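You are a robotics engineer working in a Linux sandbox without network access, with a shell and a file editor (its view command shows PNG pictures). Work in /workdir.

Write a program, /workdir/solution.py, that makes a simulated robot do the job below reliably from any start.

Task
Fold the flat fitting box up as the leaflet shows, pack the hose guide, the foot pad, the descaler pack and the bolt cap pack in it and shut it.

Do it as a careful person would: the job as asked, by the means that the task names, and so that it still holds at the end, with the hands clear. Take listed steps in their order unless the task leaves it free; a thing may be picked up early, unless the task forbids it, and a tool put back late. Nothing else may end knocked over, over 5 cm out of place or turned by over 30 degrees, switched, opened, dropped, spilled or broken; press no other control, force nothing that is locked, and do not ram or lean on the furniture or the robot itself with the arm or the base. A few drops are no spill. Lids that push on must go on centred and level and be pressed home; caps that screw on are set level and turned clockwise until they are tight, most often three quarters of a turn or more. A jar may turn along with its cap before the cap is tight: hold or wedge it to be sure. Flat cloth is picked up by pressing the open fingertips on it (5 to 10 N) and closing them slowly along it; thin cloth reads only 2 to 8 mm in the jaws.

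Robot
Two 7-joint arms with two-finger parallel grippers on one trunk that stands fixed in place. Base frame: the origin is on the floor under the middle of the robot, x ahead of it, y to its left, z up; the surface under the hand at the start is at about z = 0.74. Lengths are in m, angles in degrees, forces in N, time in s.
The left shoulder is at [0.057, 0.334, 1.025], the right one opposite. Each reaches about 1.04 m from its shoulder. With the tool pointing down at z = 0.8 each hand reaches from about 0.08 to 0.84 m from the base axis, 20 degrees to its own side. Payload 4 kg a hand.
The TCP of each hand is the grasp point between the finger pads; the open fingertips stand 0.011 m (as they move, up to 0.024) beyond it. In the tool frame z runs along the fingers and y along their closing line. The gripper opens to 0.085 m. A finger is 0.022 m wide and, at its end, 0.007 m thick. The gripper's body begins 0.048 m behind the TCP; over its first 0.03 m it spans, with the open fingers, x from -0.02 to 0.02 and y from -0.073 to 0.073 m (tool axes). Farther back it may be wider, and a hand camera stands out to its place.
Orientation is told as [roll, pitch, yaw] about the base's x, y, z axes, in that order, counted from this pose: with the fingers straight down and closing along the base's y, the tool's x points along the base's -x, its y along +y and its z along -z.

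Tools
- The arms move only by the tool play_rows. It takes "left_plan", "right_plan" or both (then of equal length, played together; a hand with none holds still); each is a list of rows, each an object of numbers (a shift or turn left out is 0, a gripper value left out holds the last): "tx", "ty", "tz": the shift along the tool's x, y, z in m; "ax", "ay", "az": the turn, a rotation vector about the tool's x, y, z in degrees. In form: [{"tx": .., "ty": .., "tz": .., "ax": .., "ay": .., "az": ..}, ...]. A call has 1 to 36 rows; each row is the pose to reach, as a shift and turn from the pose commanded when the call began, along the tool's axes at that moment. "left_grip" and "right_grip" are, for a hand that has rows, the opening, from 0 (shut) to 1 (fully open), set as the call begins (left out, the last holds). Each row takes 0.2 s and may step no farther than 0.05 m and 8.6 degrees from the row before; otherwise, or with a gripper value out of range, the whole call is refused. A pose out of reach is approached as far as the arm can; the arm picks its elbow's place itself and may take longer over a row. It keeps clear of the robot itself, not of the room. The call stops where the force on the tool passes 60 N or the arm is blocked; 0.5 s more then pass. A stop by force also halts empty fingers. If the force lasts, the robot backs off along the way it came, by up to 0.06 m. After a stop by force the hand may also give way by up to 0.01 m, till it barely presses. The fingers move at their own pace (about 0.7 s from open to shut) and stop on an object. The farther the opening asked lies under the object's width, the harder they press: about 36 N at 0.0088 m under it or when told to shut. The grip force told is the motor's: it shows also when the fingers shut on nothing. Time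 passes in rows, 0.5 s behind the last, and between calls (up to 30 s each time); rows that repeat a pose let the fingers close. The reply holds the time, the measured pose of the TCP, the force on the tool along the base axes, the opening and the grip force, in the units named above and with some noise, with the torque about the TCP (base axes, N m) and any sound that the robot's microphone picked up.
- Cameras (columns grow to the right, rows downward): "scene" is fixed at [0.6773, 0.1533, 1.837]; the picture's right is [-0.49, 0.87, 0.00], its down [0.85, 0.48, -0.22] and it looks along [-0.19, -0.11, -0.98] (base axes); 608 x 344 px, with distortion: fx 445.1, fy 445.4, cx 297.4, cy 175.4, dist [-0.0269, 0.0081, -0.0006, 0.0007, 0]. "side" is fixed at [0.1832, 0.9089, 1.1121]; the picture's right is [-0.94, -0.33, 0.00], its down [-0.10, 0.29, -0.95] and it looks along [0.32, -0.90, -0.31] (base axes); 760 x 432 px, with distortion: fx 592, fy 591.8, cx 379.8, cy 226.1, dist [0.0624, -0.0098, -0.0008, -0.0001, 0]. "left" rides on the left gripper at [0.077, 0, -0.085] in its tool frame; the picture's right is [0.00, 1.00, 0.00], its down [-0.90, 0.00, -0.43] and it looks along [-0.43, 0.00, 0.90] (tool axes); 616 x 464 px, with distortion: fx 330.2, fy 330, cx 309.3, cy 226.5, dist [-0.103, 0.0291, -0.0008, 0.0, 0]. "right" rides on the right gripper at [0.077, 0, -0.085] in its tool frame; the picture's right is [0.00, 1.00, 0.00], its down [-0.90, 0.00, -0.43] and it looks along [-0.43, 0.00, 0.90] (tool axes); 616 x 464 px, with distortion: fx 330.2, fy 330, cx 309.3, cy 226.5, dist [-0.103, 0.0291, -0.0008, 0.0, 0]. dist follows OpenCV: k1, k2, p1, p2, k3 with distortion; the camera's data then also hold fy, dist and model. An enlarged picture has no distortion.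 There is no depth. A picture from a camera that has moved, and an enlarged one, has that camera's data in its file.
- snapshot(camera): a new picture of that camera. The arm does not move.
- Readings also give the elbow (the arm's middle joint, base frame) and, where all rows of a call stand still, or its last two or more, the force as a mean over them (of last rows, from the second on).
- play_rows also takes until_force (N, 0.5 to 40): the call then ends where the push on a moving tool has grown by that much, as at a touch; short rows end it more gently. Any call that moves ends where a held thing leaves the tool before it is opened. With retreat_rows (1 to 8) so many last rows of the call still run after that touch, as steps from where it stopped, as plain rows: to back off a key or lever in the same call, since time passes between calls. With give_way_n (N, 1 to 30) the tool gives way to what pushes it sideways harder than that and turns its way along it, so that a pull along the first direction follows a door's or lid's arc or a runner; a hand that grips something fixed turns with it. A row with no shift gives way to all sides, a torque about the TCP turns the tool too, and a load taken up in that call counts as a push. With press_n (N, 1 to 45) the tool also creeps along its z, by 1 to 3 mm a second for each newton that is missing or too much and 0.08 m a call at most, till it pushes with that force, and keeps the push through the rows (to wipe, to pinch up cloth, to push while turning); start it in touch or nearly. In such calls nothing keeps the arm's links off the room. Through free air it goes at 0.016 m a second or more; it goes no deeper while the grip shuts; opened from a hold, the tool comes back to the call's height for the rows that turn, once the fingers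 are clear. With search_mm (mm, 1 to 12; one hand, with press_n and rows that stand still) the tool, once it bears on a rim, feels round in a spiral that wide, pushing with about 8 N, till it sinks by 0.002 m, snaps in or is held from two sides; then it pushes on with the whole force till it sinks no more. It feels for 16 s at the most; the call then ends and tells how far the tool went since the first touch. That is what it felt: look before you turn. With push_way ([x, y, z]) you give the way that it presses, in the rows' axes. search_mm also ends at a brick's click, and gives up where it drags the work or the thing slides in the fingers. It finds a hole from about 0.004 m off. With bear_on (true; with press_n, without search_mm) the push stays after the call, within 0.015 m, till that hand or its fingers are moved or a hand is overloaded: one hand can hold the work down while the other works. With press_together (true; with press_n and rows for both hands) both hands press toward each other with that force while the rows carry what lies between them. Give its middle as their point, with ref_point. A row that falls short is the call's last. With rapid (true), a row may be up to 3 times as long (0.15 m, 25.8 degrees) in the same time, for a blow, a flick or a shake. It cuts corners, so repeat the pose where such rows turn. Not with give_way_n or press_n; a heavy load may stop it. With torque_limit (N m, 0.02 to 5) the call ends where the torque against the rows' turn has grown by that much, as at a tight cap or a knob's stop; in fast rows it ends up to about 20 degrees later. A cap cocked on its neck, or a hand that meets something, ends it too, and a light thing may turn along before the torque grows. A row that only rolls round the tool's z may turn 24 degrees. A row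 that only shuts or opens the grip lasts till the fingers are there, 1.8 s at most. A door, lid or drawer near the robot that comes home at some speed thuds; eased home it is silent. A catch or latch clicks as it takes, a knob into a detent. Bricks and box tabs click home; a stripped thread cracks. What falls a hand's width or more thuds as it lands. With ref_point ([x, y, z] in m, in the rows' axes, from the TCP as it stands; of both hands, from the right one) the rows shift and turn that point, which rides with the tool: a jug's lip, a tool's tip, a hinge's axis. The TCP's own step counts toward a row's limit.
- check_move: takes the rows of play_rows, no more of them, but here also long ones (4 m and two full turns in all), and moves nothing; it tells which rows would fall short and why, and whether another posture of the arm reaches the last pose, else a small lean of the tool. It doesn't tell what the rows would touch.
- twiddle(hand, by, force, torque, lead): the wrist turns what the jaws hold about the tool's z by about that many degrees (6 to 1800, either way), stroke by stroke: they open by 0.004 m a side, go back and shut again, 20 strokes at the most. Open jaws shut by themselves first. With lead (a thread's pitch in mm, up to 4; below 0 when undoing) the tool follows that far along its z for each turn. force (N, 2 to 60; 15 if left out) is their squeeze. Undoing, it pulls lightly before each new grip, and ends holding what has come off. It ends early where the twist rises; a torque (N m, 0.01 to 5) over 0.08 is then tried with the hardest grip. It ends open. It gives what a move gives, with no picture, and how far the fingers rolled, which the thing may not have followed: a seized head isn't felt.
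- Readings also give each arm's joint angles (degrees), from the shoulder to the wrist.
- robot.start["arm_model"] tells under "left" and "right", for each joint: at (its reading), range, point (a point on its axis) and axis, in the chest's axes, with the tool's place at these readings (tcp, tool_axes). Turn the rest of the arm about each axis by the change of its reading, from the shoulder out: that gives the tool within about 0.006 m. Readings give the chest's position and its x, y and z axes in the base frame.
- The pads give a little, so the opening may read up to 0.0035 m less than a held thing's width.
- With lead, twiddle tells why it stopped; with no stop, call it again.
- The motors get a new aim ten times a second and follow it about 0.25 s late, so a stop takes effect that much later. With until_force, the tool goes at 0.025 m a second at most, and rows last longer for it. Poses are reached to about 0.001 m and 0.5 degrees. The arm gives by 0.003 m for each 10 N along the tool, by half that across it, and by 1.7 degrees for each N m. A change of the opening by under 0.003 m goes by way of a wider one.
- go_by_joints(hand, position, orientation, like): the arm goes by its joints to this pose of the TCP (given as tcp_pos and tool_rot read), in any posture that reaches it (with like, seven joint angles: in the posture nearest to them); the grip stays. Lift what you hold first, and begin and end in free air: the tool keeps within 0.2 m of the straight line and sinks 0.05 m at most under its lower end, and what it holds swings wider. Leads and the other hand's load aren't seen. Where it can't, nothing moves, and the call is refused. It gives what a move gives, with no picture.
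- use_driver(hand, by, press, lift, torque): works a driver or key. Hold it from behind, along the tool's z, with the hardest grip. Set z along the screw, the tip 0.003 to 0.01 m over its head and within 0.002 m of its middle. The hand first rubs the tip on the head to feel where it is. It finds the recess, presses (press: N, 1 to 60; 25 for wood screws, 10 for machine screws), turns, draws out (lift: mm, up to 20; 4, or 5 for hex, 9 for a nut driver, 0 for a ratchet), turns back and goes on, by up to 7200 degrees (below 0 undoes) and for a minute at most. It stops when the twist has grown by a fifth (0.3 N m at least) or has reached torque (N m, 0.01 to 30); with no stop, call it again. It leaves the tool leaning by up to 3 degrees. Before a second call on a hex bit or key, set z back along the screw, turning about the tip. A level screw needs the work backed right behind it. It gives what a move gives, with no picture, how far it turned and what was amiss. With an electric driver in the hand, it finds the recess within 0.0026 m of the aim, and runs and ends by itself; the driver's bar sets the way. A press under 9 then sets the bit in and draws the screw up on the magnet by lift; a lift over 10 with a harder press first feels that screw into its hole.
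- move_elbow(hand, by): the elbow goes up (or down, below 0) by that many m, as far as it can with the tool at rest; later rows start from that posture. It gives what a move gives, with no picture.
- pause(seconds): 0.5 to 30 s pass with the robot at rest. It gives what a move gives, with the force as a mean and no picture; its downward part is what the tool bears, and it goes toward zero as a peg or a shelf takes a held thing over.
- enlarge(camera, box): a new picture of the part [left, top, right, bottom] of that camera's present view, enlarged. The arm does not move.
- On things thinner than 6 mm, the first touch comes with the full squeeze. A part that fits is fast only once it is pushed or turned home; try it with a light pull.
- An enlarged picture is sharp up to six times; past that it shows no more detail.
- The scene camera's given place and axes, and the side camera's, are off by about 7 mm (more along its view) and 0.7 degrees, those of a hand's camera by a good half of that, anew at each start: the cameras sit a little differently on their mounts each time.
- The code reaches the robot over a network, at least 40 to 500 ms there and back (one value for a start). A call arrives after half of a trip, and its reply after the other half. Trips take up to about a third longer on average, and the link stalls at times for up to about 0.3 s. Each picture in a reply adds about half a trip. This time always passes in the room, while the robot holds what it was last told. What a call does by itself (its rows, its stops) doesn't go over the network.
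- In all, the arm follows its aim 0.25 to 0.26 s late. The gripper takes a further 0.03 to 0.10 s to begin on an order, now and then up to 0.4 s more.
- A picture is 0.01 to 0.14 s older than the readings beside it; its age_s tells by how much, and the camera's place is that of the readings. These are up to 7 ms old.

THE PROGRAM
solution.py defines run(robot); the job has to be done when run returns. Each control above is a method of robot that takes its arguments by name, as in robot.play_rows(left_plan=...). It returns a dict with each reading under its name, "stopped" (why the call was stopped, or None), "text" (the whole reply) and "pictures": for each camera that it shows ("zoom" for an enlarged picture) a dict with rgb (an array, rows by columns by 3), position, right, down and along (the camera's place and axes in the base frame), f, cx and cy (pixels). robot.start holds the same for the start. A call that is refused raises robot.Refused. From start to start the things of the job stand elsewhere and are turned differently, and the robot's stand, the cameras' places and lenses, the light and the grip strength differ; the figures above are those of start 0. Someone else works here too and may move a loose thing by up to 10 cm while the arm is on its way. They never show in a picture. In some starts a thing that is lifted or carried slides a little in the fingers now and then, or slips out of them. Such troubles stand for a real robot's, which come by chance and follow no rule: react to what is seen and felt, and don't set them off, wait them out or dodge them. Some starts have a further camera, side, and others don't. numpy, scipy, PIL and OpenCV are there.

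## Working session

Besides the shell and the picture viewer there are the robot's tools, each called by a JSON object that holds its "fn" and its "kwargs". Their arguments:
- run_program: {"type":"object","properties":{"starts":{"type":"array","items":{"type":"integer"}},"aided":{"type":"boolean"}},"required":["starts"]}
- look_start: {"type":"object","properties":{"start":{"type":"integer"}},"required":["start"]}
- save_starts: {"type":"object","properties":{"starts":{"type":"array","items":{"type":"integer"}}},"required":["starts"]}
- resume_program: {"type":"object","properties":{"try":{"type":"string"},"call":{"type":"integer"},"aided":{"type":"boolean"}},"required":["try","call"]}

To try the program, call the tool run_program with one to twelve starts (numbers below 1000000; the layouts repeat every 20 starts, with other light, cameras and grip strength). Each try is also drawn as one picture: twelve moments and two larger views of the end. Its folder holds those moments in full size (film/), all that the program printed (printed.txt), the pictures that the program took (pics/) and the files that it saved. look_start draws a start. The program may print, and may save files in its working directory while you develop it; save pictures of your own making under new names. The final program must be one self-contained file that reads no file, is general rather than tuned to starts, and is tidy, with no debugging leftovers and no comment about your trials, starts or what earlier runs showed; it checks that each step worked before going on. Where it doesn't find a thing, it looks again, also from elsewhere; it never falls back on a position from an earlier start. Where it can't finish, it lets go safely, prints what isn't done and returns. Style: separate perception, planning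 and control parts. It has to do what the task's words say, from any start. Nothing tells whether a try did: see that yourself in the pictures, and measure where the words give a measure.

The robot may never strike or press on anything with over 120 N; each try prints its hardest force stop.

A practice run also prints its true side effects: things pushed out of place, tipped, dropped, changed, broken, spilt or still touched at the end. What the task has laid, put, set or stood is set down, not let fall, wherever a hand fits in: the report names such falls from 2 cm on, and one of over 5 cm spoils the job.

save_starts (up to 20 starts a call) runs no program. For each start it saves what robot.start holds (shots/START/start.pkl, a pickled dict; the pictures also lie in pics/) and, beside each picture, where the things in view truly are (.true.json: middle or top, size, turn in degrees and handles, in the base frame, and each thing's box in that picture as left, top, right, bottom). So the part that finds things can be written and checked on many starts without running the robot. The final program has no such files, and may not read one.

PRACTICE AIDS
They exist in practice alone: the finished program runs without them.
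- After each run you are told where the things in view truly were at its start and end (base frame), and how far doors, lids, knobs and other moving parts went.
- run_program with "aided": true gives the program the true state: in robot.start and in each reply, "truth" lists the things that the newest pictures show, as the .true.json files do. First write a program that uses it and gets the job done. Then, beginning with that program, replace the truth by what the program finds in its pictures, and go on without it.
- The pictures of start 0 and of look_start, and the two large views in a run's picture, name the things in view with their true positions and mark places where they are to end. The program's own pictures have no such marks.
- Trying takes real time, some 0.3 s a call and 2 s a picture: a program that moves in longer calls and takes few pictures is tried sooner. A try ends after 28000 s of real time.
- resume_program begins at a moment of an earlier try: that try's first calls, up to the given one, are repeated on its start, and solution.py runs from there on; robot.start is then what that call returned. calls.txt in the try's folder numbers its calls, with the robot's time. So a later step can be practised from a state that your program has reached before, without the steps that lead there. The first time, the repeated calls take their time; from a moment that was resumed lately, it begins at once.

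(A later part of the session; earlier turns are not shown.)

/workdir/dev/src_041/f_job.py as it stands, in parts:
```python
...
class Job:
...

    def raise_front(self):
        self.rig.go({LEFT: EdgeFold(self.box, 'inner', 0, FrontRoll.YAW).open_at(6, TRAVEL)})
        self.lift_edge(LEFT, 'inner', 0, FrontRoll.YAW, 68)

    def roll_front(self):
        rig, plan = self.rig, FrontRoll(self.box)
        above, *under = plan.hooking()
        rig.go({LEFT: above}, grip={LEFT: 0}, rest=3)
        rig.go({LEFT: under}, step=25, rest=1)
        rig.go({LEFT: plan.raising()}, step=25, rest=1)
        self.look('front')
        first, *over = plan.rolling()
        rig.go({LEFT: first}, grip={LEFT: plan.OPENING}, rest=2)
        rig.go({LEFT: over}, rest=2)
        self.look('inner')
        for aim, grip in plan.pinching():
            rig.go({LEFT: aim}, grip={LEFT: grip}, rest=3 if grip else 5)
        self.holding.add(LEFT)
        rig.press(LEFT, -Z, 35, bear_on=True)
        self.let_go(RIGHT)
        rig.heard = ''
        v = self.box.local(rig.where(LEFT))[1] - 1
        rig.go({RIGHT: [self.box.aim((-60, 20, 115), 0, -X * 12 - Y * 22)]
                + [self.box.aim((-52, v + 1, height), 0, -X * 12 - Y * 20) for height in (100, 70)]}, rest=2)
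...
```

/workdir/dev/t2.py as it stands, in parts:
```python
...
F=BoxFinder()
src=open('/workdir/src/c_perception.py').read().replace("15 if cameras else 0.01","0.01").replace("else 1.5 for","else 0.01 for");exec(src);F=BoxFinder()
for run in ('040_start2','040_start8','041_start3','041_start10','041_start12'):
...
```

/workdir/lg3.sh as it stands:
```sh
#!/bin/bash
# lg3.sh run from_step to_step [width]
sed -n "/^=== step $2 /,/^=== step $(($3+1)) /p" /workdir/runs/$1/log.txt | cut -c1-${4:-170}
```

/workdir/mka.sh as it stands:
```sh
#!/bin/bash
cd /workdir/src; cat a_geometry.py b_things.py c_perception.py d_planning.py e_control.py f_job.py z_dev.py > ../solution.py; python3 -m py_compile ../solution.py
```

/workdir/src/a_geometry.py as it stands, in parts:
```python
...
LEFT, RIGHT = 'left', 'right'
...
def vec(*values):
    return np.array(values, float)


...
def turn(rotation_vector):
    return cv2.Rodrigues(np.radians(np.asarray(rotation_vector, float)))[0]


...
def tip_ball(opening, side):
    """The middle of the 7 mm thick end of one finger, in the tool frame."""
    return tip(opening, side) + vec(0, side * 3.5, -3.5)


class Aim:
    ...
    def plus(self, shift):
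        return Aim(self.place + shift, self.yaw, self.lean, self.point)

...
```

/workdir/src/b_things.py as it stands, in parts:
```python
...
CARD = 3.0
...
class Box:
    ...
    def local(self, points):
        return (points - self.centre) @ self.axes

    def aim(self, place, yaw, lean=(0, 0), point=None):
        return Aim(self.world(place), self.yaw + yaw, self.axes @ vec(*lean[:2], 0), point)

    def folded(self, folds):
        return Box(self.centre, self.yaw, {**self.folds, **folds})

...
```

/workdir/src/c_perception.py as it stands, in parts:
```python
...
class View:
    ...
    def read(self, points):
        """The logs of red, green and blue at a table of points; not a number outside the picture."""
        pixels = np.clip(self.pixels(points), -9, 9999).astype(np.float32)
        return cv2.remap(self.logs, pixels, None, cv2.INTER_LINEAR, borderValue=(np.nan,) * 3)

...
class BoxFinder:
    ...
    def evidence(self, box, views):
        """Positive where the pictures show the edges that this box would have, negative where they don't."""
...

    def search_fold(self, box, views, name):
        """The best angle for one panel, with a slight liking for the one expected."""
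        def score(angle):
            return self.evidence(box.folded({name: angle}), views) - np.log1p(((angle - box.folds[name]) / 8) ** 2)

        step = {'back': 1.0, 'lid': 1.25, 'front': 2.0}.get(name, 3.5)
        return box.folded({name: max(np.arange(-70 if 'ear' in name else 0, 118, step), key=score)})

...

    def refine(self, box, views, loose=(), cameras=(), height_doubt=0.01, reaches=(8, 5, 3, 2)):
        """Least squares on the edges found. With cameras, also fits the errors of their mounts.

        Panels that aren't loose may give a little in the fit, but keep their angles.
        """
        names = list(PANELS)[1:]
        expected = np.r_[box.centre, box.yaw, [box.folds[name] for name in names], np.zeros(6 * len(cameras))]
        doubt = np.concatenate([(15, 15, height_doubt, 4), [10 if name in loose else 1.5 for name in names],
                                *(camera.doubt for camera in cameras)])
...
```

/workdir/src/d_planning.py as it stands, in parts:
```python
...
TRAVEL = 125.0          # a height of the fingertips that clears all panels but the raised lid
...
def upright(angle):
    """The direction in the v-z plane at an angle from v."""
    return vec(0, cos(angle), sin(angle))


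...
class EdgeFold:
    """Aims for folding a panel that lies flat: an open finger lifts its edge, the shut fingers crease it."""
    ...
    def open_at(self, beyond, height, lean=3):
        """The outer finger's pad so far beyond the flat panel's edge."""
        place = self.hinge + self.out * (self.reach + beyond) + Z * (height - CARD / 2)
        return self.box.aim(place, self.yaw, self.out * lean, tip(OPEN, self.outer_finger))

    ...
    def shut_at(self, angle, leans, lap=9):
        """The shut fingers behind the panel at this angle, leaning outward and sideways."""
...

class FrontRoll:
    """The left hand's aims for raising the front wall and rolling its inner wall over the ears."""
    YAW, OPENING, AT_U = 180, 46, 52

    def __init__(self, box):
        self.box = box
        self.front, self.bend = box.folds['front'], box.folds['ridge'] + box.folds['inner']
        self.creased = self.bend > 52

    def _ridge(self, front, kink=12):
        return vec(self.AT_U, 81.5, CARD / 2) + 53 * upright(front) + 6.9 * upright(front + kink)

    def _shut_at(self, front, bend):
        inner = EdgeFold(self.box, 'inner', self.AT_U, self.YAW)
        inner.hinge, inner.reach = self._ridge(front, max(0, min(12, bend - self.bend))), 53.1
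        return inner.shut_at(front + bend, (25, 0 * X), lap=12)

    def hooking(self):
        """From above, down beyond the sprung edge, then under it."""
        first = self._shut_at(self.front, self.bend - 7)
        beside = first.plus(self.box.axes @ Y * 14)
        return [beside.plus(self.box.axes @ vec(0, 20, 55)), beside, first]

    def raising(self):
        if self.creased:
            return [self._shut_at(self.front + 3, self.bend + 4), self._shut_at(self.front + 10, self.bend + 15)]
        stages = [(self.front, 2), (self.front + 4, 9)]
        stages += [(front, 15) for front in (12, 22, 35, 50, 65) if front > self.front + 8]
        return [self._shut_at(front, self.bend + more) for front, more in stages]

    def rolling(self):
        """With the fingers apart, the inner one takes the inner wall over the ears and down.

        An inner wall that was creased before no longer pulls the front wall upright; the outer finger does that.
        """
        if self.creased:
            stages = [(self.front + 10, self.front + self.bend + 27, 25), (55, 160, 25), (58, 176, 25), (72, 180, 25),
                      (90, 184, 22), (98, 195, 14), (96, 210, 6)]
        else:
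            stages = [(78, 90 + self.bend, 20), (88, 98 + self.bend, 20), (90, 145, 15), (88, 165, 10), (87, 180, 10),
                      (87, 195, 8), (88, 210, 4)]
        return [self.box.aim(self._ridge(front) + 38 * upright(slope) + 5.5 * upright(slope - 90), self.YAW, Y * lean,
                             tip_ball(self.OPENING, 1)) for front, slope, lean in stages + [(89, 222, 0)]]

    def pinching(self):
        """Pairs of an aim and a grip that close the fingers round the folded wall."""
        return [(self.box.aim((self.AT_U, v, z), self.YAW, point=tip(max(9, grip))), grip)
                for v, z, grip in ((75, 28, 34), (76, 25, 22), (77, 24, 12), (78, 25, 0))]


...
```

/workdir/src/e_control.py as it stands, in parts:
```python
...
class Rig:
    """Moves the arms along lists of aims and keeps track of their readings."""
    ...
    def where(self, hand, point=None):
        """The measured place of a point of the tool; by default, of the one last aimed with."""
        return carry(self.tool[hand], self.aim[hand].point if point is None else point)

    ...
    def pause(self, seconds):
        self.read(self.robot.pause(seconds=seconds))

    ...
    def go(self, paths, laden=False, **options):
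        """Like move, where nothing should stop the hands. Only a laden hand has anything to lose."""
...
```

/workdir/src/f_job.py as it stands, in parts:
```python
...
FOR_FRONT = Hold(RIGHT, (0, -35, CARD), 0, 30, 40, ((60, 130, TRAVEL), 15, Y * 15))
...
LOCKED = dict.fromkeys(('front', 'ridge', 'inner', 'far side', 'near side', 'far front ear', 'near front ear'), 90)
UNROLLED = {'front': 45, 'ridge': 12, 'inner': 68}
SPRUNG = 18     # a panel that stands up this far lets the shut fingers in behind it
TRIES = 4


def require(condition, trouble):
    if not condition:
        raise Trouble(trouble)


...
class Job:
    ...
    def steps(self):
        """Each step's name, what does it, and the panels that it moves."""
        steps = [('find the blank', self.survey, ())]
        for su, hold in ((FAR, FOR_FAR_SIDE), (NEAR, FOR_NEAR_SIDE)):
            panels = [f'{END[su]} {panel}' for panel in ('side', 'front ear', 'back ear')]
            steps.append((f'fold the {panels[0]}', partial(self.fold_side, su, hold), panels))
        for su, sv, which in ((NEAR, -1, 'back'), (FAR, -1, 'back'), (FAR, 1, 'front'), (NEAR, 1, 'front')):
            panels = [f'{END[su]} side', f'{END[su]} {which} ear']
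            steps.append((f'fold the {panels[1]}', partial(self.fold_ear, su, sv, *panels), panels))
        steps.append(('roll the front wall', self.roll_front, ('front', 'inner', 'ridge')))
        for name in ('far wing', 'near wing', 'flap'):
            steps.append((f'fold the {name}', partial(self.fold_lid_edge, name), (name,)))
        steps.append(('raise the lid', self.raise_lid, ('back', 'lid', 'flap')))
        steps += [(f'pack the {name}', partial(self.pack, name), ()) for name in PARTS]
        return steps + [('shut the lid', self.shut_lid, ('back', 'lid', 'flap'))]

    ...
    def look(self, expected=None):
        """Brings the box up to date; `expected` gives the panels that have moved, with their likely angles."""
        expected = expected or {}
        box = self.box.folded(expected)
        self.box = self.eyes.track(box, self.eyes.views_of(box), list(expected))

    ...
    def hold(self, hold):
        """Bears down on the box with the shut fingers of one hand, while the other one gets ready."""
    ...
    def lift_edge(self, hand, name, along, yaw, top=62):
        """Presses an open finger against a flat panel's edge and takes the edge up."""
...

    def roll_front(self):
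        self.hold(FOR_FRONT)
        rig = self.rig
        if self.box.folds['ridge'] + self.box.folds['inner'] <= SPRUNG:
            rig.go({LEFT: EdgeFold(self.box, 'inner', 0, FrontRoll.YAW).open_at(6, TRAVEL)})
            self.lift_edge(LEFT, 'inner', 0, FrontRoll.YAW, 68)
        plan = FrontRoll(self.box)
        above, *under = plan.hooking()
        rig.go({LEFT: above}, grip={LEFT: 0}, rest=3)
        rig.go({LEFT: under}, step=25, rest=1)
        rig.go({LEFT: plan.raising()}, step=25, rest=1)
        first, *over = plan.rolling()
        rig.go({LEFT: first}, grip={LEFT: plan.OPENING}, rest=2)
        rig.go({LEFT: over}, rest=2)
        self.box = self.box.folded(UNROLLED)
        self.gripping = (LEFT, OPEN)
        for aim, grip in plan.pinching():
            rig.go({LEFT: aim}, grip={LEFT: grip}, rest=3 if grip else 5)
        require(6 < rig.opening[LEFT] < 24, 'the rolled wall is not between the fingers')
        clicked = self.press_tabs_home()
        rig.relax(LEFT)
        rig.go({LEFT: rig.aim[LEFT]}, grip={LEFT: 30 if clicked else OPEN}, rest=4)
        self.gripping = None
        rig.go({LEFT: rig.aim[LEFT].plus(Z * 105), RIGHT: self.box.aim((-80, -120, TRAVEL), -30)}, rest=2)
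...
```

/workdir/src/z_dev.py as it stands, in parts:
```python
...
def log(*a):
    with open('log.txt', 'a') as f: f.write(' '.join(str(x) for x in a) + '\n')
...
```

```bash
cd /workdir; cp -r src dev/src_045; python3 - <<'E'
p='src/d_planning.py'; s=open(p).read()
a=s.index("class FrontRoll:"); b=s.index("    def pinching(self):")
s=s[:a]+'''class FrontRoll:
    """The left hand's aims for raising the front wall and rolling its inner wall over the ears."""
    YAW, OPENING, AT_U = 180, 36, 52

    def __init__(self, box):
        self.box = box
        self.front, self.bend = box.folds['front'], box.folds['ridge'] + box.folds['inner']

    def _ridge(self, front, kink=12):
        return vec(self.AT_U, 81.5, CARD / 2) + 53 * upright(front) + 6.9 * upright(front + kink)

    def _under_inner(self, front, more, lap):
        inner = EdgeFold(self.box, 'inner', self.AT_U, self.YAW)
        inner.hinge, inner.reach = self._ridge(front, np.clip(more / 2, 0, 12)), 53.1
        return inner.shut_at(front + self.bend + more, (25, 0 * X), lap)

    def _under_front(self, front):
        return EdgeFold(self.box, 'front', self.AT_U, self.YAW).shut_at(front, (25, 0 * X), min(12, front / 2))

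    def raising(self):
        """The shut fingers go under the sprung inner wall and take the front wall up by it.

        Where the inner wall is creased too far for that, they go under the front wall itself.
        """
        if self.bend > 55:
            way = [self._under_front(front) for front in np.linspace(max(10, self.front - 9), 88, 8)]
        else:
            stages = ((2, 2, 18), (5, 10, 22), (9, 20, 26), (16, 27, 30), (30, 27, 32), (45, 26, 34), (60, 26, 35))
            way = [self._under_inner(self.front, -7, 16)]
            way += [self._under_inner(min(75, self.front + up), more, lap) for up, more, lap in stages]
            way += [self._under_inner(front, 26, 35) for front in (76, 88)]
        beside = way[0].plus(self.box.axes @ Y * 14)
        return [beside.plus(self.box.axes @ vec(0, 20, 55)), beside] + way

    def rolling(self):
        """The inner finger bends the inner wall over; the outer one then stands the front wall up under it."""
        def on_inner(front, slope):
            return self.box.aim(self._ridge(front) + 32 * upright(slope) + 5.5 * upright(slope - 90), self.YAW, Y * 40,
                                tip_ball(self.OPENING, 1))

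        def behind_front(front, height, lean):
            place = vec(self.AT_U, 81.5, CARD / 2) + height * upright(front) + 5 * upright(front - 90)
            return self.box.aim(place, self.YAW, Y * lean, tip_ball(self.OPENING, -1))

        rest = self.front + self.bend
        slopes = np.linspace(rest - 20, max(150, rest + 5), 7)
        fronts = self.front + np.clip((slopes - rest) / 2, 0, 22)
        way = [on_inner(front, slope) for front, slope in zip(fronts, slopes)]
        way += [behind_front(front, 44, 40) for front in np.linspace(fronts[-1], 89, 3)]
        way += [behind_front(89, height, lean) for height, lean in ((40, 28), (38, 14), (37, 0))]
        return [way[0].plus(self.box.axes @ vec(0, 10, 50))] + way

'''+s[b:]
open(p,'w').write(s)

p='src/f_job.py'; s=open(p).read()
a=s.index("    def roll_front(self):"); b=s.index("        self.box = self.box.folded(UNROLLED)\n        self.gripping")
s=s[:a]+'''    def raise_front(self):
        rig = self.rig
        if self.box.folds['inner'] <= SPRUNG:
            rig.go({LEFT: EdgeFold(self.box, 'inner', 0, FrontRoll.YAW).open_at(6, TRAVEL)})
            self.lift_edge(LEFT, 'inner', 0, FrontRoll.YAW, 68)
        above, *way = FrontRoll(self.box).raising()
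        rig.go({LEFT: above}, grip={LEFT: 0}, rest=3)
        rig.go({LEFT: way}, step=20, rest=1)
        rig.pause(2)
        rig.go({LEFT: [way[-1].plus(self.box.axes @ vec(0, 55, -5)), way[-1].plus(self.box.axes @ vec(0, 80, 50))]},
               step=25, rest=2)
        self.look({'front': 52, 'inner': self.box.folds['inner']})
        require(self.box.folds['front'] >= RAISED, 'the front wall did not come up')

    def roll_front(self):
        self.hold(FOR_FRONT)
        if self.box.folds['front'] < RAISED:
            self.raise_front()
        rig, plan = self.rig, FrontRoll(self.box)
        above, *way = plan.rolling()
        rig.go({LEFT: above}, grip={LEFT: plan.OPENING}, rest=2)
        rig.go({LEFT: way}, step=25, rest=2)
'''+s[b:]
s=s.replace("UNROLLED = {'front': 45, 'ridge': 12, 'inner': 68}","UNROLLED = {'front': 50, 'ridge': 8, 'inner': 80}")
s=s.replace("TRIES = 4\n","RAISED = 42     # the front wall stays up this far once it has stood upright\nTRIES = 4\n")
s=s.replace("self.roll_front, ('front', 'inner', 'ridge'))","self.roll_front, ('front', 'inner'))")
open(p,'w').write(s)

p='src/c_perception.py'; s=open(p).read()
a=s.index("    def search_fold(self"); b=s.index("    def refine(self")
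s=s[:a]+'''    def search_fold(self, box, views, name, level=None):
        """The best angle for one panel, with a slight liking for the one expected. The panel `level` keeps its slope."""
        def with_angle(angle):
            return box.folded({name: angle, **({level: box.folds[level] + box.folds[name] - angle} if level else {})})

        def score(angle):
            return self.evidence(with_angle(angle), views) - np.log1p(((angle - box.folds[name]) / 8) ** 2)

        step = {'back': 1.0, 'lid': 1.25, 'front': 2.0}.get(name, 3.5)
        return with_angle(max(np.arange(-70 if 'ear' in name else 0, 118, step), key=score))

    def follow(self, box, views, loose):
        """The box near where it is expected, with its loose panels searched for in turn."""
        box = self.refine(box, views, reaches=(8, 4))
        for name in loose:
            box = self.search_fold(box, views, name)
        if 'front' in loose and 'inner' in loose:
            box = self.search_fold(self.search_fold(box, views, 'front', level='inner'), views, 'inner')
        return self.refine(box, views, loose, reaches=(6, 3, 2))

'''+s[b:]
open(p,'w').write(s)
E
cat > hack.py <<'E'
_go=Rig.go
def _g(s,paths,laden=False,**o):
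    w=paths.get(LEFT)
    if isinstance(w,list) and len(w)>8 and len(paths)==1:
        for a in w:
            _go(s,{LEFT:a},step=o.get('step',25),rest=2)
            SPY.snapshot(camera='scene')
            log('   TR',np.round(JOB.box.local(s.where(LEFT,tip_ball(s.opening[LEFT],1)))),{k[:5]:SPY.truth[k]['now'] for k in('front wall','wall top','inner wall') if k in SPY.fresh})
    else: _go(s,paths,laden,**o)
Rig.go=_g
E
echo "045_start119 7 7" > resume.txt; grep "=== step 7" runs/045_start119/log.txt; ./mka.sh
```

```text
=== step 7 roll the front wall after call 125
```

{"fn": "resume_program", "kwargs": {"try": "045_start119", "call": 125, "aided": true}}

```text
start 119: the program ran to its end; ended at 361 s after 85 calls; force stops 0; side effects: none; picture: runs/046_start119/film.png
truly, at the start (base frame, m): flat fitting box middle [0.463, 0.122, 0.75], turned 180.0 degrees; hose guide middle [0.553, 0.352, 0.757], turned 158.0 degrees; flat fitting box inside top [0.463, 0.12, 0.752], turned 180.0 degrees; foot pad middle [0.407, 0.432, 0.757], turned 112.0 degrees; descaler pack middle [0.58, -0.26, 0.757], turned -133.0 degrees; bolt cap pack middle [0.372, -0.268, 0.757], turned 109.0 degrees; flat fitting box inner wall middle [0.465, 0.289, 0.75], turned to -0.0 degrees (shut 90.0, open 0.0); flat fitting box wall top middle [0.464, 0.26, 0.75], turned to -0.0 degrees (shut 90.0, open 0.0); flat fitting box lid middle [0.462, -0.089, 0.75], turned to 0.0 degrees (shut 90.0, open 0.0); flat fitting box back wall middle [0.463, 0.014, 0.75], turned to -0.0 degrees (shut 90.0, open 0.0); flat fitting box front wall middle [0.464, 0.23, 0.75], turned to -0.0 degrees (shut 90.0, open 0.0); flat fitting box left front ear middle [0.58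, 0.229, 0.75], turned to -0.0 degrees (shut 90.0, open 0.0); flat fitting box right lid wing middle [0.357, -0.092, 0.75], turned to 0.0 degrees (shut 90.0, open 0.0); flat fitting box left lid wing middle [0.567, -0.093, 0.75], turned to 0.0 degrees (shut 90.0, open 0.0); flat fitting box lid flap middle [0.461, -0.188, 0.75], turned to 0.0 degrees (shut 90.0, open 0.0); flat fitting box right back ear middle [0.347, 0.015, 0.75], turned to 0.0 degrees (shut 90.0, open 0.0)
truly, at the end (base frame, m): flat fitting box middle [0.465, 0.125, 0.75], turned -180.0 degrees; hose guide middle [0.553, 0.352, 0.757], turned 158.0 degrees; flat fitting box inside top [0.465, 0.124, 0.752], turned -180.0 degrees; foot pad middle [0.407, 0.432, 0.757], turned 112.0 degrees; descaler pack middle [0.58, -0.26, 0.757], turned -133.0 degrees; bolt cap pack middle [0.373, -0.268, 0.757], turned 109.0 degrees; flat fitting box wall top middle [0.464, 0.204, 0.803], turned to 90.5 degrees (shut 90.0, open 0.0); flat fitting box left front ear middle [0.524, 0.204, 0.777], turned to 89.6 degrees (shut 90.0, open 0.0); flat fitting box right back ear middle [0.405, 0.048, 0.777], turned to 92.3 degrees (shut 90.0, open 0.0); flat fitting box inner wall middle [0.464, 0.2, 0.777], turned to 88.7 degrees (shut 90.0, open 0.0); flat fitting box front wall middle [0.464, 0.207, 0.777], turned to 89.5 degrees (shut 90.0, open 0.0); flat fitting box left side middle [0.554, 0.126, 0.777], turned to 89.4 degrees (shut 90.0, open 0.0); flat fitting box back wall middle [0.465, 0.017, 0.751], turned to 0.1 degrees (shut 90.0, open 0.0); flat fitting box right front ear middle [0.404, 0.203, 0.777], turned to 89.6 degrees (shut 90.0, open 0.0); flat fitting box right side middle [0.375, 0.125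, 0.777], turned to 89.4 degrees (shut 90.0, open 0.0); flat fitting box right lid wing middle [0.361, -0.09, 0.751], turned to 0.0 degrees (shut 90.0, open 0.0)
truly, parts that move: flat fitting box inner wall turns from 90 (shut) to 0 (open) degrees: -0 at the start, -0 to 131.7 on the way, 88.7 at the end; flat fitting box wall top turns from 90 (shut) to 0 (open) degrees: -0 at the start, -0 to 92.1 on the way, 90.5 at the end; flat fitting box lid turns from 90 (shut) to 0 (open) degrees: 0 at the start, -0.3 to 0 on the way, -0.3 at the end; flat fitting box back wall turns from 90 (shut) to 0 (open) degrees: -0 at the start, -0 to 0.4 on the way, 0.1 at the end; flat fitting box front wall turns from 90 (shut) to 0 (open) degrees: -0 at the start, -0 to 90.5 on the way, 89.5 at the end; flat fitting box left front ear turns from 90 (shut) to 0 (open) degrees: -0 at the start, -78.2 to 150.5 on the way, 89.6 at the end; flat fitting box right lid wing turns from 90 (shut) to 0 (open) degrees: 0 at the start, 0 to 0 on the way, 0 at the end; flat fitting box left lid wing turns from 90 (shut) to 0 (open) degrees: 0 at the start, 0 to 0 on the way, 0 at the end
```

```bash
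cd /workdir; cut -c1-170 runs/046_start119/log.txt | grep -vE "hold:|view_from" | head -100
```

```text
=== step 7 roll the front wall after call 125
126 254s _g:9 | l [-0.9 197.7 125. ] F[0. 1.2 0.4] w0
127 256s _g:9 | l [0.1 197.8 74.6] F[0.3 0.2 -0.6] w85
128 257s _g:9 | l [-0.6 197.9 3.7] F[-0.7 0.5 0. ] w85
129 259s lift_edge:1246 | l [-0.7 198. 0. ] F[-0.7 -0.4 4.3] w85
130 263s lift_edge:1250 | l [-0.2 190.4 -0.2] F[0.4 12.7 2.3] w86
131 265s _g:9 | l [-0.2 152.6 48.2] F[-1.2 5.7 9.9] w85
132 268s _g:9 | l [-0.9 199.7 76.3] F[-0.4 -0.2 0.5] w85
  LOOK 0 lift_edge:1253 [463.7 123.5 749.6] 1.0 ag 0.98 inner=33 | err [0.7 1.5 0.6] 0.0 tilt 0 inner=31
136 271s _g:9 | l [51.2 222.3 63.6] F[0. 0.1 0.2] w0
137 273s _g:6 | l [52. 200.1 6.4] F[0.5 -0.1 0.1] w0
   TR [ 52. 200.   6.] {'front': -0.0, 'wall ': 1.8, 'inner': 31.1}
139 275s _g:6 | l [52. 185.9 6.7] F[0.3 -0.3 0.1] w0
   TR [ 52. 186.   7.] {'front': 0.1, 'wall ': 2.1, 'inner': 31.3}
141 277s _g:6 | l [52. 180.8 16.2] F[0.1 0.9 0. ] w0
   TR [ 52. 181.  16.] {'front': 2.6, 'wall ': 3.7, 'inner': 36.1}
143 278s _g:6 | l [52.3 171.3 23.8] F[-0.5 1. -0.1] w0
   TR [ 52. 171.  24.] {'front': 4.0, 'wall ': 6.2, 'inner': 44.2}
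145 280s _g:6 | l [52.3 159.8 33. ] F[-0.3 2.3 0.6] w0
   TR [ 52. 160.  33.] {'front': 7.8, 'wall ': 8.8, 'inner': 51.5}
147 282s _g:6 | l [52.4 149.6 40.1] F[0.7 2.5 0.2] w0
   TR [ 52. 150.  40.] {'front': 12.2, 'wall ': 11.3, 'inner': 59.5}
149 284s _g:6 | l [52.4 138.6 53.3] F[0.1 2.9 0.2] w0
   TR [ 52. 139.  53.] {'front': 25.3, 'wall ': 11.4, 'inner': 58.1}
151 285s _g:6 | l [52.3 123.5 65.1] F[0.7 2.5 0.9] w0
   TR [ 52. 123.  65.] {'front': 39.9, 'wall ': 11.2, 'inner': 55.9}
153 287s _g:6 | l [52.5 106.5 73.1] F[0.2 2.5 2. ] w0
   TR [ 53. 106.  73.] {'front': 54.5, 'wall ': 10.8, 'inner': 54.6}
155 289s _g:6 | l [52.5 84.9 76.9] F[0.1 2. 2.9] w0
   TR [53. 85. 77.] {'front': 72.1, 'wall ': 10.6, 'inner': 54.4}
157 290s _g:6 | l [52.3 68.3 76.5] F[0.3 1. 2.6] w0
   TR [52. 68. 76.] {'front': 85.5, 'wall ': 9.8, 'inner': 52.2}
160 296s _g:9 | l [51. 149.5 125. ] F[-0.2 0.2 0.5] w0
  LOOK 1 raise_front:1338 [464.5 123.6 749.6] 0.8 ag 0.92 front=47 inner=33 | err [1.5 1.6 0.6] -0.2 tilt 0 inner=32
164 303s _g:9 | l [51.5 151.1 120.7] F[-0. 0.1 0.1] w36
165 305s _g:6 | l [51.5 141.1 70.2] F[0.1 0.1 -0.4] w36
   TR [ 52. 141.  70.] {'front': 45.8, 'wall ': 2.7, 'inner': 31.5}
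167 306s _g:6 | l [51.7 133.6 74.9] F[-0. 0.1 0.1] w36
   TR [ 52. 134.  75.] {'front': 46.9, 'wall ': 2.7, 'inner': 31.5}
169 308s _g:6 | l [51.8 121.7 81.3] F[0.3 0.1 -0.2] w36
   TR [ 52. 122.  81.] {'front': 54.6, 'wall ': 2.8, 'inner': 31.9}
171 310s _g:6 | l [52.3 106.5 84.8] F[0.1 0.6 0.1] w36
   TR [ 52. 107.  85.] {'front': 64.3, 'wall ': 3.1, 'inner': 33.2}
173 312s _g:6 | l [51.4 92.4 88.1] F[0.1 0.6 0.1] w36
   TR [51. 92. 88.] {'front': 73.5, 'wall ': 3.5, 'inner': 33.7}
175 313s _g:6 | l [51.6 82.7 85.5] F[0.1 0.8 1.5] w36
   TR [52. 83. 85.] {'front': 77.1, 'wall ': 5.6, 'inner': 40.9}
177 315s _g:6 | l [51.1 76.9 79.9] F[0.4 0.9 3.2] w36
   TR [51. 77. 80.] {'front': 79.8, 'wall ': 7.9, 'inner': 48.9}
179 317s _g:6 | l [51.5 101.2 44.7] F[0.1 -0.1 5.7] w37
   TR [51. 68. 73.] {'front': 82.4, 'wall ': 12.8, 'inner': 65.2}
181 318s _g:6 | l [51.8 94.8 46.4] F[0.9 0.7 3.6] w37
   TR [51. 62. 74.] {'front': 89.4, 'wall ': 10.6, 'inner': 57.6}
183 320s _g:6 | l [51.7 89.5 46.8] F[-0.1 3.3 3.2] w37
   TR [52. 56. 75.] {'front': 90.5, 'wall ': 12.7, 'inner': 57.9}
185 322s _g:6 | l [51.6 88.1 44.8] F[-0.8 2.3 5.8] w38
   TR [52. 50. 65.] {'front': 90.5, 'wall ': 16.8, 'inner': 77.1}
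187 324s _g:6 | l [51.9 87.4 41.7] F[-0.1 0.9 4.6] w38
   TR [52. 45. 53.] {'front': 90.5, 'wall ': 15.8, 'inner': 102.4}
189 326s _g:6 | l [52.5 86.9 40.9] F[0.1 -0.1 3.7] w36
   TR [52. 44. 41.] {'front': 89.3, 'wall ': 12.5, 'inner': 115.3}
191 328s _g:9 | l [51.7 71.7 28.3] F[0.9 -4.8 0.6] w35
192 329s _g:9 | l [51.5 70.8 26.3] F[0.4 -9. 1.5] w24
193 332s _g:9 | l [51.5 74.1 25.8] F[-0.2 -6.2 2.3] w18
194 333s _g:9 | l [51.7 76.7 25.5] F[1. -3.7 0.2] w13
195 336s press_tabs_home:1370 | l [51.8 78.2 23.5] F[-5. 0.5 21.4] w9
196 338s _g:9 | r [-0.5 -34.6 20.2] F[-0. 0.1 0.4] w0
197 340s _g:9 | r [-0.5 -34.2 123.5] F[-0.6 -0.8 0.6] w0
198 342s _g:9 | r [-50.2 74.5 67.3] F[0.1 -0. -0.4] w0
199 344s press_tabs_home:1377 | r [-50.5 76.2 59.7] F[-2.2 -4.9 14.6] w0
200 346s press_tabs_home:1377 | r [-50. 76.9 59. ] F[-4.8 -7.8 23.5] w0
     >> heard: click, click
201 348s press_tabs_home:1377 | r [-49.7 77.2 57.9] F[-6.2 -10.8 34.5] w0
202 350s press_tabs_home:1377 | r [-49.5 77.8 56.5] F[-8.8 -14. 43.9] w0
203 352s _g:9 | r [-50.2 77.5 68.9] F[0. 0.1 0.3] w0
204 353s _g:9 | r [-50.4 77.5 125. ] F[-0.2 0.3 -0.3] w0
205 354s _g:9 | l [54.1 79.1 22.6] F[-0.2 -0.1 0. ] w10
206 357s _g:9 | l [54.3 79. 22.8] F[-0. 0.3 -0.2] w30
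207 360s _g:9 | l [54.3 78.7 128.6] F[-0.2 -0. 0.1] w30 | r [-79.4 -119.5 125.3] F[-0.4 -0.1 0.4] w0
  LOOK 2 roll_front:1360 [466. 126.7 749.6] 0.1 ag 0.98 front=89 | err [1. 1.7 0.6] 0.1 tilt 0 front=90
```

```bash
cd /workdir; sed -i 's/for front in (76, 88)\]/for front in (76, 92)]/; s/np.linspace(max(10, self.front - 9), 88, 8)/np.linspace(max(10, self.front - 9), 90, 8)/' src/d_planning.py; sed -i 's/^RAISED = 42 /RAISED = 36 /' src/f_job.py; ./lg3.sh 045_start108 8 8 170 | head -22; ./lg3.sh 045_start108 14 15 170; ./lg3.sh 045_start105 14 14 170
```

```text
=== step 8 fold the far wing after call 197
198 381s hold:1184 | l [-0.4 -171.3 125.9] F[-0.1 -0.5 0. ] w0 | r [59.3 -288.6 127.9] F[0.2 -0.5 0.3] w0
  LOOK 25 hold:1185 [494. -50.4 749.3] 4.5 ag 1.00 | err [1. -0.4 0.3] -0.5 tilt 0 
202 384s hold:1188 | l [-0.9 -170.3 13.1] F[0.1 0.8 -0.2] w0
203 386s hold:1190 | l [0.9 -174. 4.1] F[-9.9 13.6 42.4] w0
     >> stops so far: 1
     >> stopped in row 5 (left hand): the arm was blocked (hand on something outside); the commanded pose is now the measured one
204 389s hold:1191 | l [1.6 -174.5 5.3] F[-0.4 0.5 2.2] w0
  LOOK 26 hold:1192 [496.3 -52.6 749.3] 4.5 ag 1.00 | err [1.3 0.4 0.3] -0.5 tilt 0 
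PRINT Trouble in "fold the far wing": the hand does not bear on the box
     >> stops so far: 1
208 391s withdraw:1218 | l [-1. -171.3 5.6] F[0.1 -0.7 1.2] w0
     >> stops so far: 1
209 394s withdraw:1220 | l [-3.3 -111.3 125.1] F[-0.4 -0.1 0.8] w0
     >> stops so far: 1
210 395s withdraw:1218 | r [56.8 -284.3 128.8] F[0.6 -0.3 0.2] w0
     >> stops so far: 1
211 397s withdraw:1220 | r [54.4 -284.4 218.9] F[-0.1 0.1 0.4] w0
     >> stops so far: 1
212 400s view_from:1141 | l [0.1 109.6 239.6] F[0.1 0.3 0. ] w0 | r [1.6 -270.7 238.6] F[0.2 0. -0.2] w0
  LOOK 27 look_afresh:1145 [495.1 -52. 749.3] 4.7 ag 1.00 fw=-0 | err [0.1 1. 0.3] -0.3 tilt 0 ridge=84 inner=95 fw=0
     >> stops so far: 1
=== step 14 pack the descaler pack after call 340
     >> stops so far: 1
341 607s hover_over:1429 | l [-1.7 218.4 171.5] F[0. -0.7 -0.1] w54
     >> stops so far: 1
342 612s hover_over:1430 | r [129. -421.9 129.7] F[0.2 -0. -0.2] w66
  PART 45 descaler pack [126. -422. 0.] 160 | true [128. -423. -0.] -21.0 tilt 0
     >> stops so far: 1
345 615s pack:1440 | r [126.5 -419.6 65.7] F[0.3 0.3 1.6] w66
     >> stops so far: 1
346 616s pack:1441 | r [126.2 -420. 22.6] F[0.5 0.6 -0.9] w66
     >> stops so far: 1
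347 618s pack:1442 | r [125.5 -421.7 5.1] F[-0.7 0.4 -0.6] w66
     >> stops so far: 1
348 620s pack:1445 | r [125.6 -421.6 5.4] F[-0.2 0.1 0.1] w42
     >> stops so far: 1
349 621s carry_in:1464 | r [125.7 -422.2 43.6] F[0.1 -0.2 -0.2] w39
     >> stops so far: 1
     >> stopped in row 3 (right hand): the held thing left the tool; the commanded pose is now the measured one
350 622s carry_in:1466 | r [124.5 -422.4 42.6] F[0.5 -0.3 -0.8] w30 SHORT 424 66
PRINT Trouble in "pack the descaler pack": a move was stopped: stopped in row 3 (right hand): the held thing left the tool; the commanded pose is now the measured one
     >> stops so far: 1
351 624s withdraw:1218 | r [124.8 -422.4 43. ] F[-0.1 -0.3 0.2] w30
     >> stops so far: 1
352 626s withdraw:1220 | r [124.4 -421.3 164.8] F[0. 0.4 0.3] w30
     >> stops so far: 1
353 630s view_from:1141 | l [-3.1 109.6 239.7] F[-0.1 0. -0.1] w54 | r [0.3 -269.8 241.3] F[-0.2 0.4 0.1] w30
  LOOK 46 look_afresh:1145 [500.3 -50.7 749.3] 4.4 ag 1.00 | err [0.3 2.3 0.3] 0.4 tilt 0 
     >> stops so far: 1
357 632s hover_over:1429 | l [0.6 220. 170.7] F[-0.4 0.9 0.4] w54
     >> stops so far: 1
358 636s hover_over:1430 | r [127.2 -422.7 129.3] F[0.1 0.1 -0.9] w66
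  PART 47 descaler pack [127. -423. 0.] 160 | true [129. -423. -0.] -20.0 tilt 0
     >> stops so far: 1
361 639s pack:1440 | r [127.3 -422.6 67.2] F[0.1 0.6 0.6] w66
     >> stops so far: 1
362 641s pack:1441 | r [126.5 -422.8 22.5] F[-0.6 -0.3 -1.2] w66
     >> stops so far: 1
363 643s pack:1442 | r [127.1 -422.9 6.3] F[-0.4 0.6 -0.2] w66
     >> stops so far: 1
364 645s pack:1445 | r [126.8 -422.6 6.3] F[0.1 -0.1 0.6] w42
     >> stops so far: 1
365 646s carry_in:1464 | r [126.3 -422.3 41.9] F[-0. -0.3 0.7] w42
     >> stops so far: 1
366 653s carry_in:1466 | r [-36.8 -30.4 79.1] F[0.5 0.3 -0.9] w42
     MOVED descaler pack [0.661, -0.463, 0.757] [0.466, -0.086, 0.83] -20.0 -85.0
  LOOK 48 carry_in:1467 [502. -52.4 749.3] 4.6 ag 1.00 | err [2. 0.6 0.3] 0.6 tilt 0 
     >> stops so far: 1
370 656s carry_in:1470 | r [-37.5 -32.4 31.4] F[0.1 -0.2 -0.8] w42
     >> stops so far: 1
     >> stopped in row 1 (right hand): the force on the tool changed by as much as was asked; the commanded pose now lies on the row's lin
371 658s carry_in:1471 | r [-37. -33.3 9.3] F[0.2 -0.6 0.4] w42
     >> stops so far: 1
372 660s pack:1455 | r [-37. -33.3 9.3] F[0.1 -0.2 0.1] w49
     >> stops so far: 1
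373 662s pack:1457 | r [-37.5 -33.9 135.1] F[-0.1 -0.1 0.8] w49
     MOVED descaler pack [0.466, -0.086, 0.83] [0.468, -0.091, 0.76] -85.0 -85.0
  PART 49 descaler pack [-36. -35. 3.] 96 | true [-37. -36. 3.] -85.0 tilt 0
=== step 15 pack the bolt cap pack after call 375
     >> stops so far: 1
376 666s hover_over:1430 | r [-76.8 -436.8 128. ] F[0.2 -0.2 -1. ] w62
  PART 50 bolt cap pack [-79. -439. 0.] 144 | true [-78. -439. -0.] -37.0 tilt 0
     >> stops so far: 1
379 669s pack:1440 | r [-80.4 -439. 66.2] F[-0. -0.2 0.4] w62
     >> stops so far: 1
380 671s pack:1441 | r [-79.7 -438. 22.4] F[-0.1 -0.4 -0.4] w62
     >> stops so far: 1
381 672s pack:1442 | r [-79.7 -438.6 3.9] F[-0.6 -0.7 -0.3] w62
     >> stops so far: 1
382 674s pack:1445 | r [-79.6 -438.7 4.2] F[-0.1 -0. 0.2] w37
     >> stops so far: 1
383 675s carry_in:1464 | r [-79.9 -437.2 41.9] F[0. 0.3 -0.2] w37
     >> stops so far: 1
     >> stopped in row 16 (right hand): the held thing left the tool; the commanded pose is now the measured one
384 679s carry_in:1466 | r [-151. -64.3 61.1] F[-0.3 0. -0.1] w26 SHORT 150 75
PRINT Trouble in "pack the bolt cap pack": a move was stopped: stopped in row 16 (right hand): the held thing left the tool; the commanded pose is now the measured one
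     >> stops so far: 1
385 680s withdraw:1218 | r [-150.5 -66.1 60.5] F[-0.1 -0.2 -0.2] w25
     >> stops so far: 1
386 683s withdraw:1220 | r [-149.9 -64.1 164.5] F[-0.6 0.3 0.3] w25
     >> stops so far: 1
387 687s view_from:1141 | l [-2.1 107.6 240.1] F[-0.1 -0. -0.1] w54 | r [-0.4 -270.4 239.9] F[0.5 -0.3 -0.1] w25
     MOVED bolt cap pack [0.46, -0.496, 0.757] [0.369, -0.272, 0.757] -37.0 -11.0
  LOOK 51 look_afresh:1145 [500.5 -50.5 749.3] 4.4 ag 1.00 | err [-0.5 2.5 0.3] 0.4 tilt 0 
     >> stops so far: 1
391 689s hover_over:1429 | l [2.7 220.2 170.7] F[-0.5 -0.2 -0.8] w54
     >> stops so far: 1
392 693s hover_over:1430 | r [-150.4 -68.4 129.2] F[0.1 -0. -1. ] w62
  PART 52 bolt cap pack NONE | true [-148. -211. -0.] -11.0 tilt 0
PRINT Trouble in "pack the bolt cap pack": the bolt cap pack is not to be seen
     >> stops so far: 1
395 696s withdraw:1218 | r [-150.3 -68.5 129.3] F[-0.2 0.2 0.1] w62
     >> stops so far: 1
396 698s withdraw:1220 | r [-150.3 -68.1 219.9] F[-0.4 0.1 0.4] w62
     >> stops so far: 1
397 702s view_from:1141 | l [2.2 110.4 239.2] F[-0.1 0.1 -0. ] w54 | r [-1.5 -269.5 240.5] F[0.3 -0.5 0. ] w62
  LOOK 53 look_afresh:1145 [500.3 -50.5 749.3] 4.4 ag 1.00 | err [-0.7 2.5 0.3] 0.4 tilt 0 
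     >> stops so far: 1
401 705s view_from:1141 | l [-0.1 109.7 240.6] F[0.1 -0.1 -0. ] w54 | r [0.2 -270.3 239.2] F[0.3 -0. 0. ] w62
     >> stops so far: 1
405 708s view_from:1141 | l [-1.7 215.5 270.3] F[0.2 0.1 0. ] w54 | r [2.4 -361. 268.8] F[-0.3 -0.2 0.2] w62
     >> stops so far: 1
409 715s view_from:1141 | l [2.3 129.7 261.1] F[-0. 0. 0.4] w54 | r [-0.2 -269.2 242. ] F[0.1 0.1 0.1] w62
     >> stops so far: 1
413 722s view_from:1141 | l [0.2 216.1 270.2] F[-0. -0.2 -0. ] w54 | r [-0.4 -360.8 270.2] F[0.1 -0.3 0.1] w62
  PART 54 bolt cap pack NONE | true [-148. -211. -0.] -11.0 tilt 0
PRINT Trouble in "pack the bolt cap pack": the bolt cap pack is not to be seen
     >> stops so far: 1
417 730s view_from:1141 | l [-0. 109.3 239.4] F[0.1 0. 0.1] w54 | r [-1.2 -270.8 240.3] F[-0.1 0.4 -0.1] w62
  LOOK 55 look_afresh:1145 [500.4 -50.8 749.3] 4.4 ag 1.00 | err [-0.6 2.2 0.3] 0.4 tilt 0 
     >> stops so far: 1
421 733s view_from:1141 | l [-0.1 109.6 239.2] F[0.3 0.2 -0.4] w54 | r [-1.4 -270.5 240.3] F[0.1 -0. 0. ] w62
     >> stops so far: 1
425 736s view_from:1141 | l [-0.3 215.8 269.7] F[-0.1 0.1 -0.1] w54 | r [1.4 -360.4 270.4] F[0.1 -0.6 0.2] w62
     >> stops so far: 1
429 743s view_from:1141 | l [-0.8 129.6 259.6] F[-0. -0.3 -0. ] w54 | r [0.5 -269.9 238.8] F[-0.1 0.1 0. ] w62
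     >> stops so far: 1
433 752s view_from:1141 | l [-20.7 90.9 279.4] F[0.6 1.5 0.4] w54 | r [-15.2 -270.2 271.7] F[0.3 -0.1 0.2] w62
     >> stops so far: 1
434 754s view_from:1141 | l [-20.7 90.9 279.3] F[-0.3 -0. -0.3] w54 | r [-19.4 -269.9 278.9] F[-0.2 0.3 0.4] w62
     >> stops so far: 1
438 760s view_from:1141 | l [1. 215.3 270.6] F[0. 0. 0.2] w54 | r [-0.7 -359.8 269.6] F[-0. -0. -0.2] w62
  PART 56 bolt cap pack NONE | true [-148. -210. -0.] -11.0 tilt 0
PRINT Trouble in "pack the bolt cap pack": the bolt cap pack is not to be seen
PRINT NOT DONE pack the bolt cap pack
=== step 14 pack the descaler pack after call 315
316 573s hover_over:1429 | l [0.8 217.5 176.6] F[-0.2 0.1 -0.2] w54 SHORT 7 0
317 578s hover_over:1430 | r [33.3 -488.5 128.7] F[-0.1 -0.3 0.1] w66
  PART 42 descaler pack [32. -487. 0.] 120 | true [33. -487. -0.] 120.0 tilt 0
320 581s pack:1440 | r [33.2 -485.4 65.9] F[0. -0.2 0.2] w66
321 582s pack:1441 | r [32.7 -485.3 23.8] F[0.2 0.3 -0.1] w66
322 584s pack:1442 | r [29.2 -485. 4.8] F[-0.1 0.5 0. ] w66
323 586s pack:1445 | r [29.6 -485.1 5. ] F[-0.1 0.1 -0. ] w42
324 587s carry_in:1464 | r [32.2 -488. 41.7] F[1. 0.4 -0.2] w42
     >> stopped in row 12 (right hand): the held thing left the tool; the commanded pose is now the measured one
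325 590s carry_in:1466 | r [-147.2 -277.6 39.8] F[0.5 -0.6 -0.3] w30 SHORT 272 75
PRINT Trouble in "pack the descaler pack": a move was stopped: stopped in row 12 (right hand): the held thing left the tool; the commanded pose is now the measured one
326 592s withdraw:1218 | r [-147. -278. 39.7] F[0.3 -0.3 -0. ] w30
327 594s withdraw:1220 | r [-146.7 -276.9 165.8] F[-0. -0.2 0.4] w30
328 598s view_from:1141 | l [0.7 109. 243.6] F[0.3 -0.2 -0.1] w54 | r [-1. -271. 240.5] F[0.2 0.1 0.1] w30
     MOVED descaler pack [0.502, -0.377, 0.757] [0.386, -0.281, 0.757] 120.0 149.0
  LOOK 43 look_afresh:1145 [521.3 110.5 749.1] -4.9 ag 0.99 | err [0.3 0.5 0.1] 0.1 tilt 0 
332 601s hover_over:1429 | l [-0.5 218.7 172.2] F[0. -0.1 -0.8] w54
333 605s hover_over:1430 | r [-155.9 -273.6 130.4] F[0.1 0.3 -1.2] w66
  PART 44 descaler pack [-115. -381. 0.] 64 | true [-101. -402. -0.] 149.0 tilt 0
336 611s hover_over:1430 | r [-112.6 -386.2 129.1] F[0.7 0.2 -0.6] w66
  PART 45 descaler pack [-102. -401. 0.] 148 | true [-101. -402. -0.] 149.0 tilt 0
339 616s hover_over:1430 | r [-102.4 -398.2 128.2] F[-0.1 -0. 0.1] w66
  PART 46 descaler pack [-103. -401. 0.] 148 | true [-101. -402. -0.] 149.0 tilt 0
342 619s pack:1440 | r [-102.4 -400.4 67.6] F[-0.1 -0.9 0.4] w66
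343 620s pack:1441 | r [-103. -400.7 22.5] F[-0.3 0.2 -0.1] w66
344 622s pack:1442 | r [-104.1 -402.3 4.2] F[0.7 0.5 0.1] w66
345 624s pack:1445 | r [-104.1 -402.3 4.6] F[-0. 0.2 0.6] w42
346 625s carry_in:1464 | r [-102.4 -400.6 41.6] F[0.6 0.4 -0.8] w42
347 631s carry_in:1466 | r [-37.6 -31.5 81.2] F[0.3 -0.1 -0.2] w42
     MOVED descaler pack [0.386, -0.281, 0.757] [0.481, 0.08, 0.834] 149.0 85.0
  LOOK 47 carry_in:1467 [520. 109. 749.1] -4.8 ag 0.98 | err [-1. -1. 0.1] 0.2 tilt 0 
351 634s carry_in:1470 | r [-35.8 -31.5 29.8] F[1.3 0.5 -0.3] w42
     >> stopped in row 1 (right hand): the force on the tool changed by as much as was asked; the commanded pose now lies on the row's lin
352 636s carry_in:1471 | r [-36. -32.6 9. ] F[0.2 -0.5 -0.2] w42
353 638s pack:1455 | r [-36.2 -32.2 9.1] F[0.3 0.1 -0. ] w49
354 640s pack:1457 | r [-35.6 -33.5 134.4] F[-0.4 -0.3 0.8] w49
     MOVED descaler pack [0.481, 0.08, 0.834] [0.48, 0.078, 0.76] 85.0 85.0
  PART 48 descaler pack [-39. -34. 3.] 84 | true [-37. -34. 3.] 85.0 tilt 0
=== step 15 pack the bolt cap pack after call 356
```

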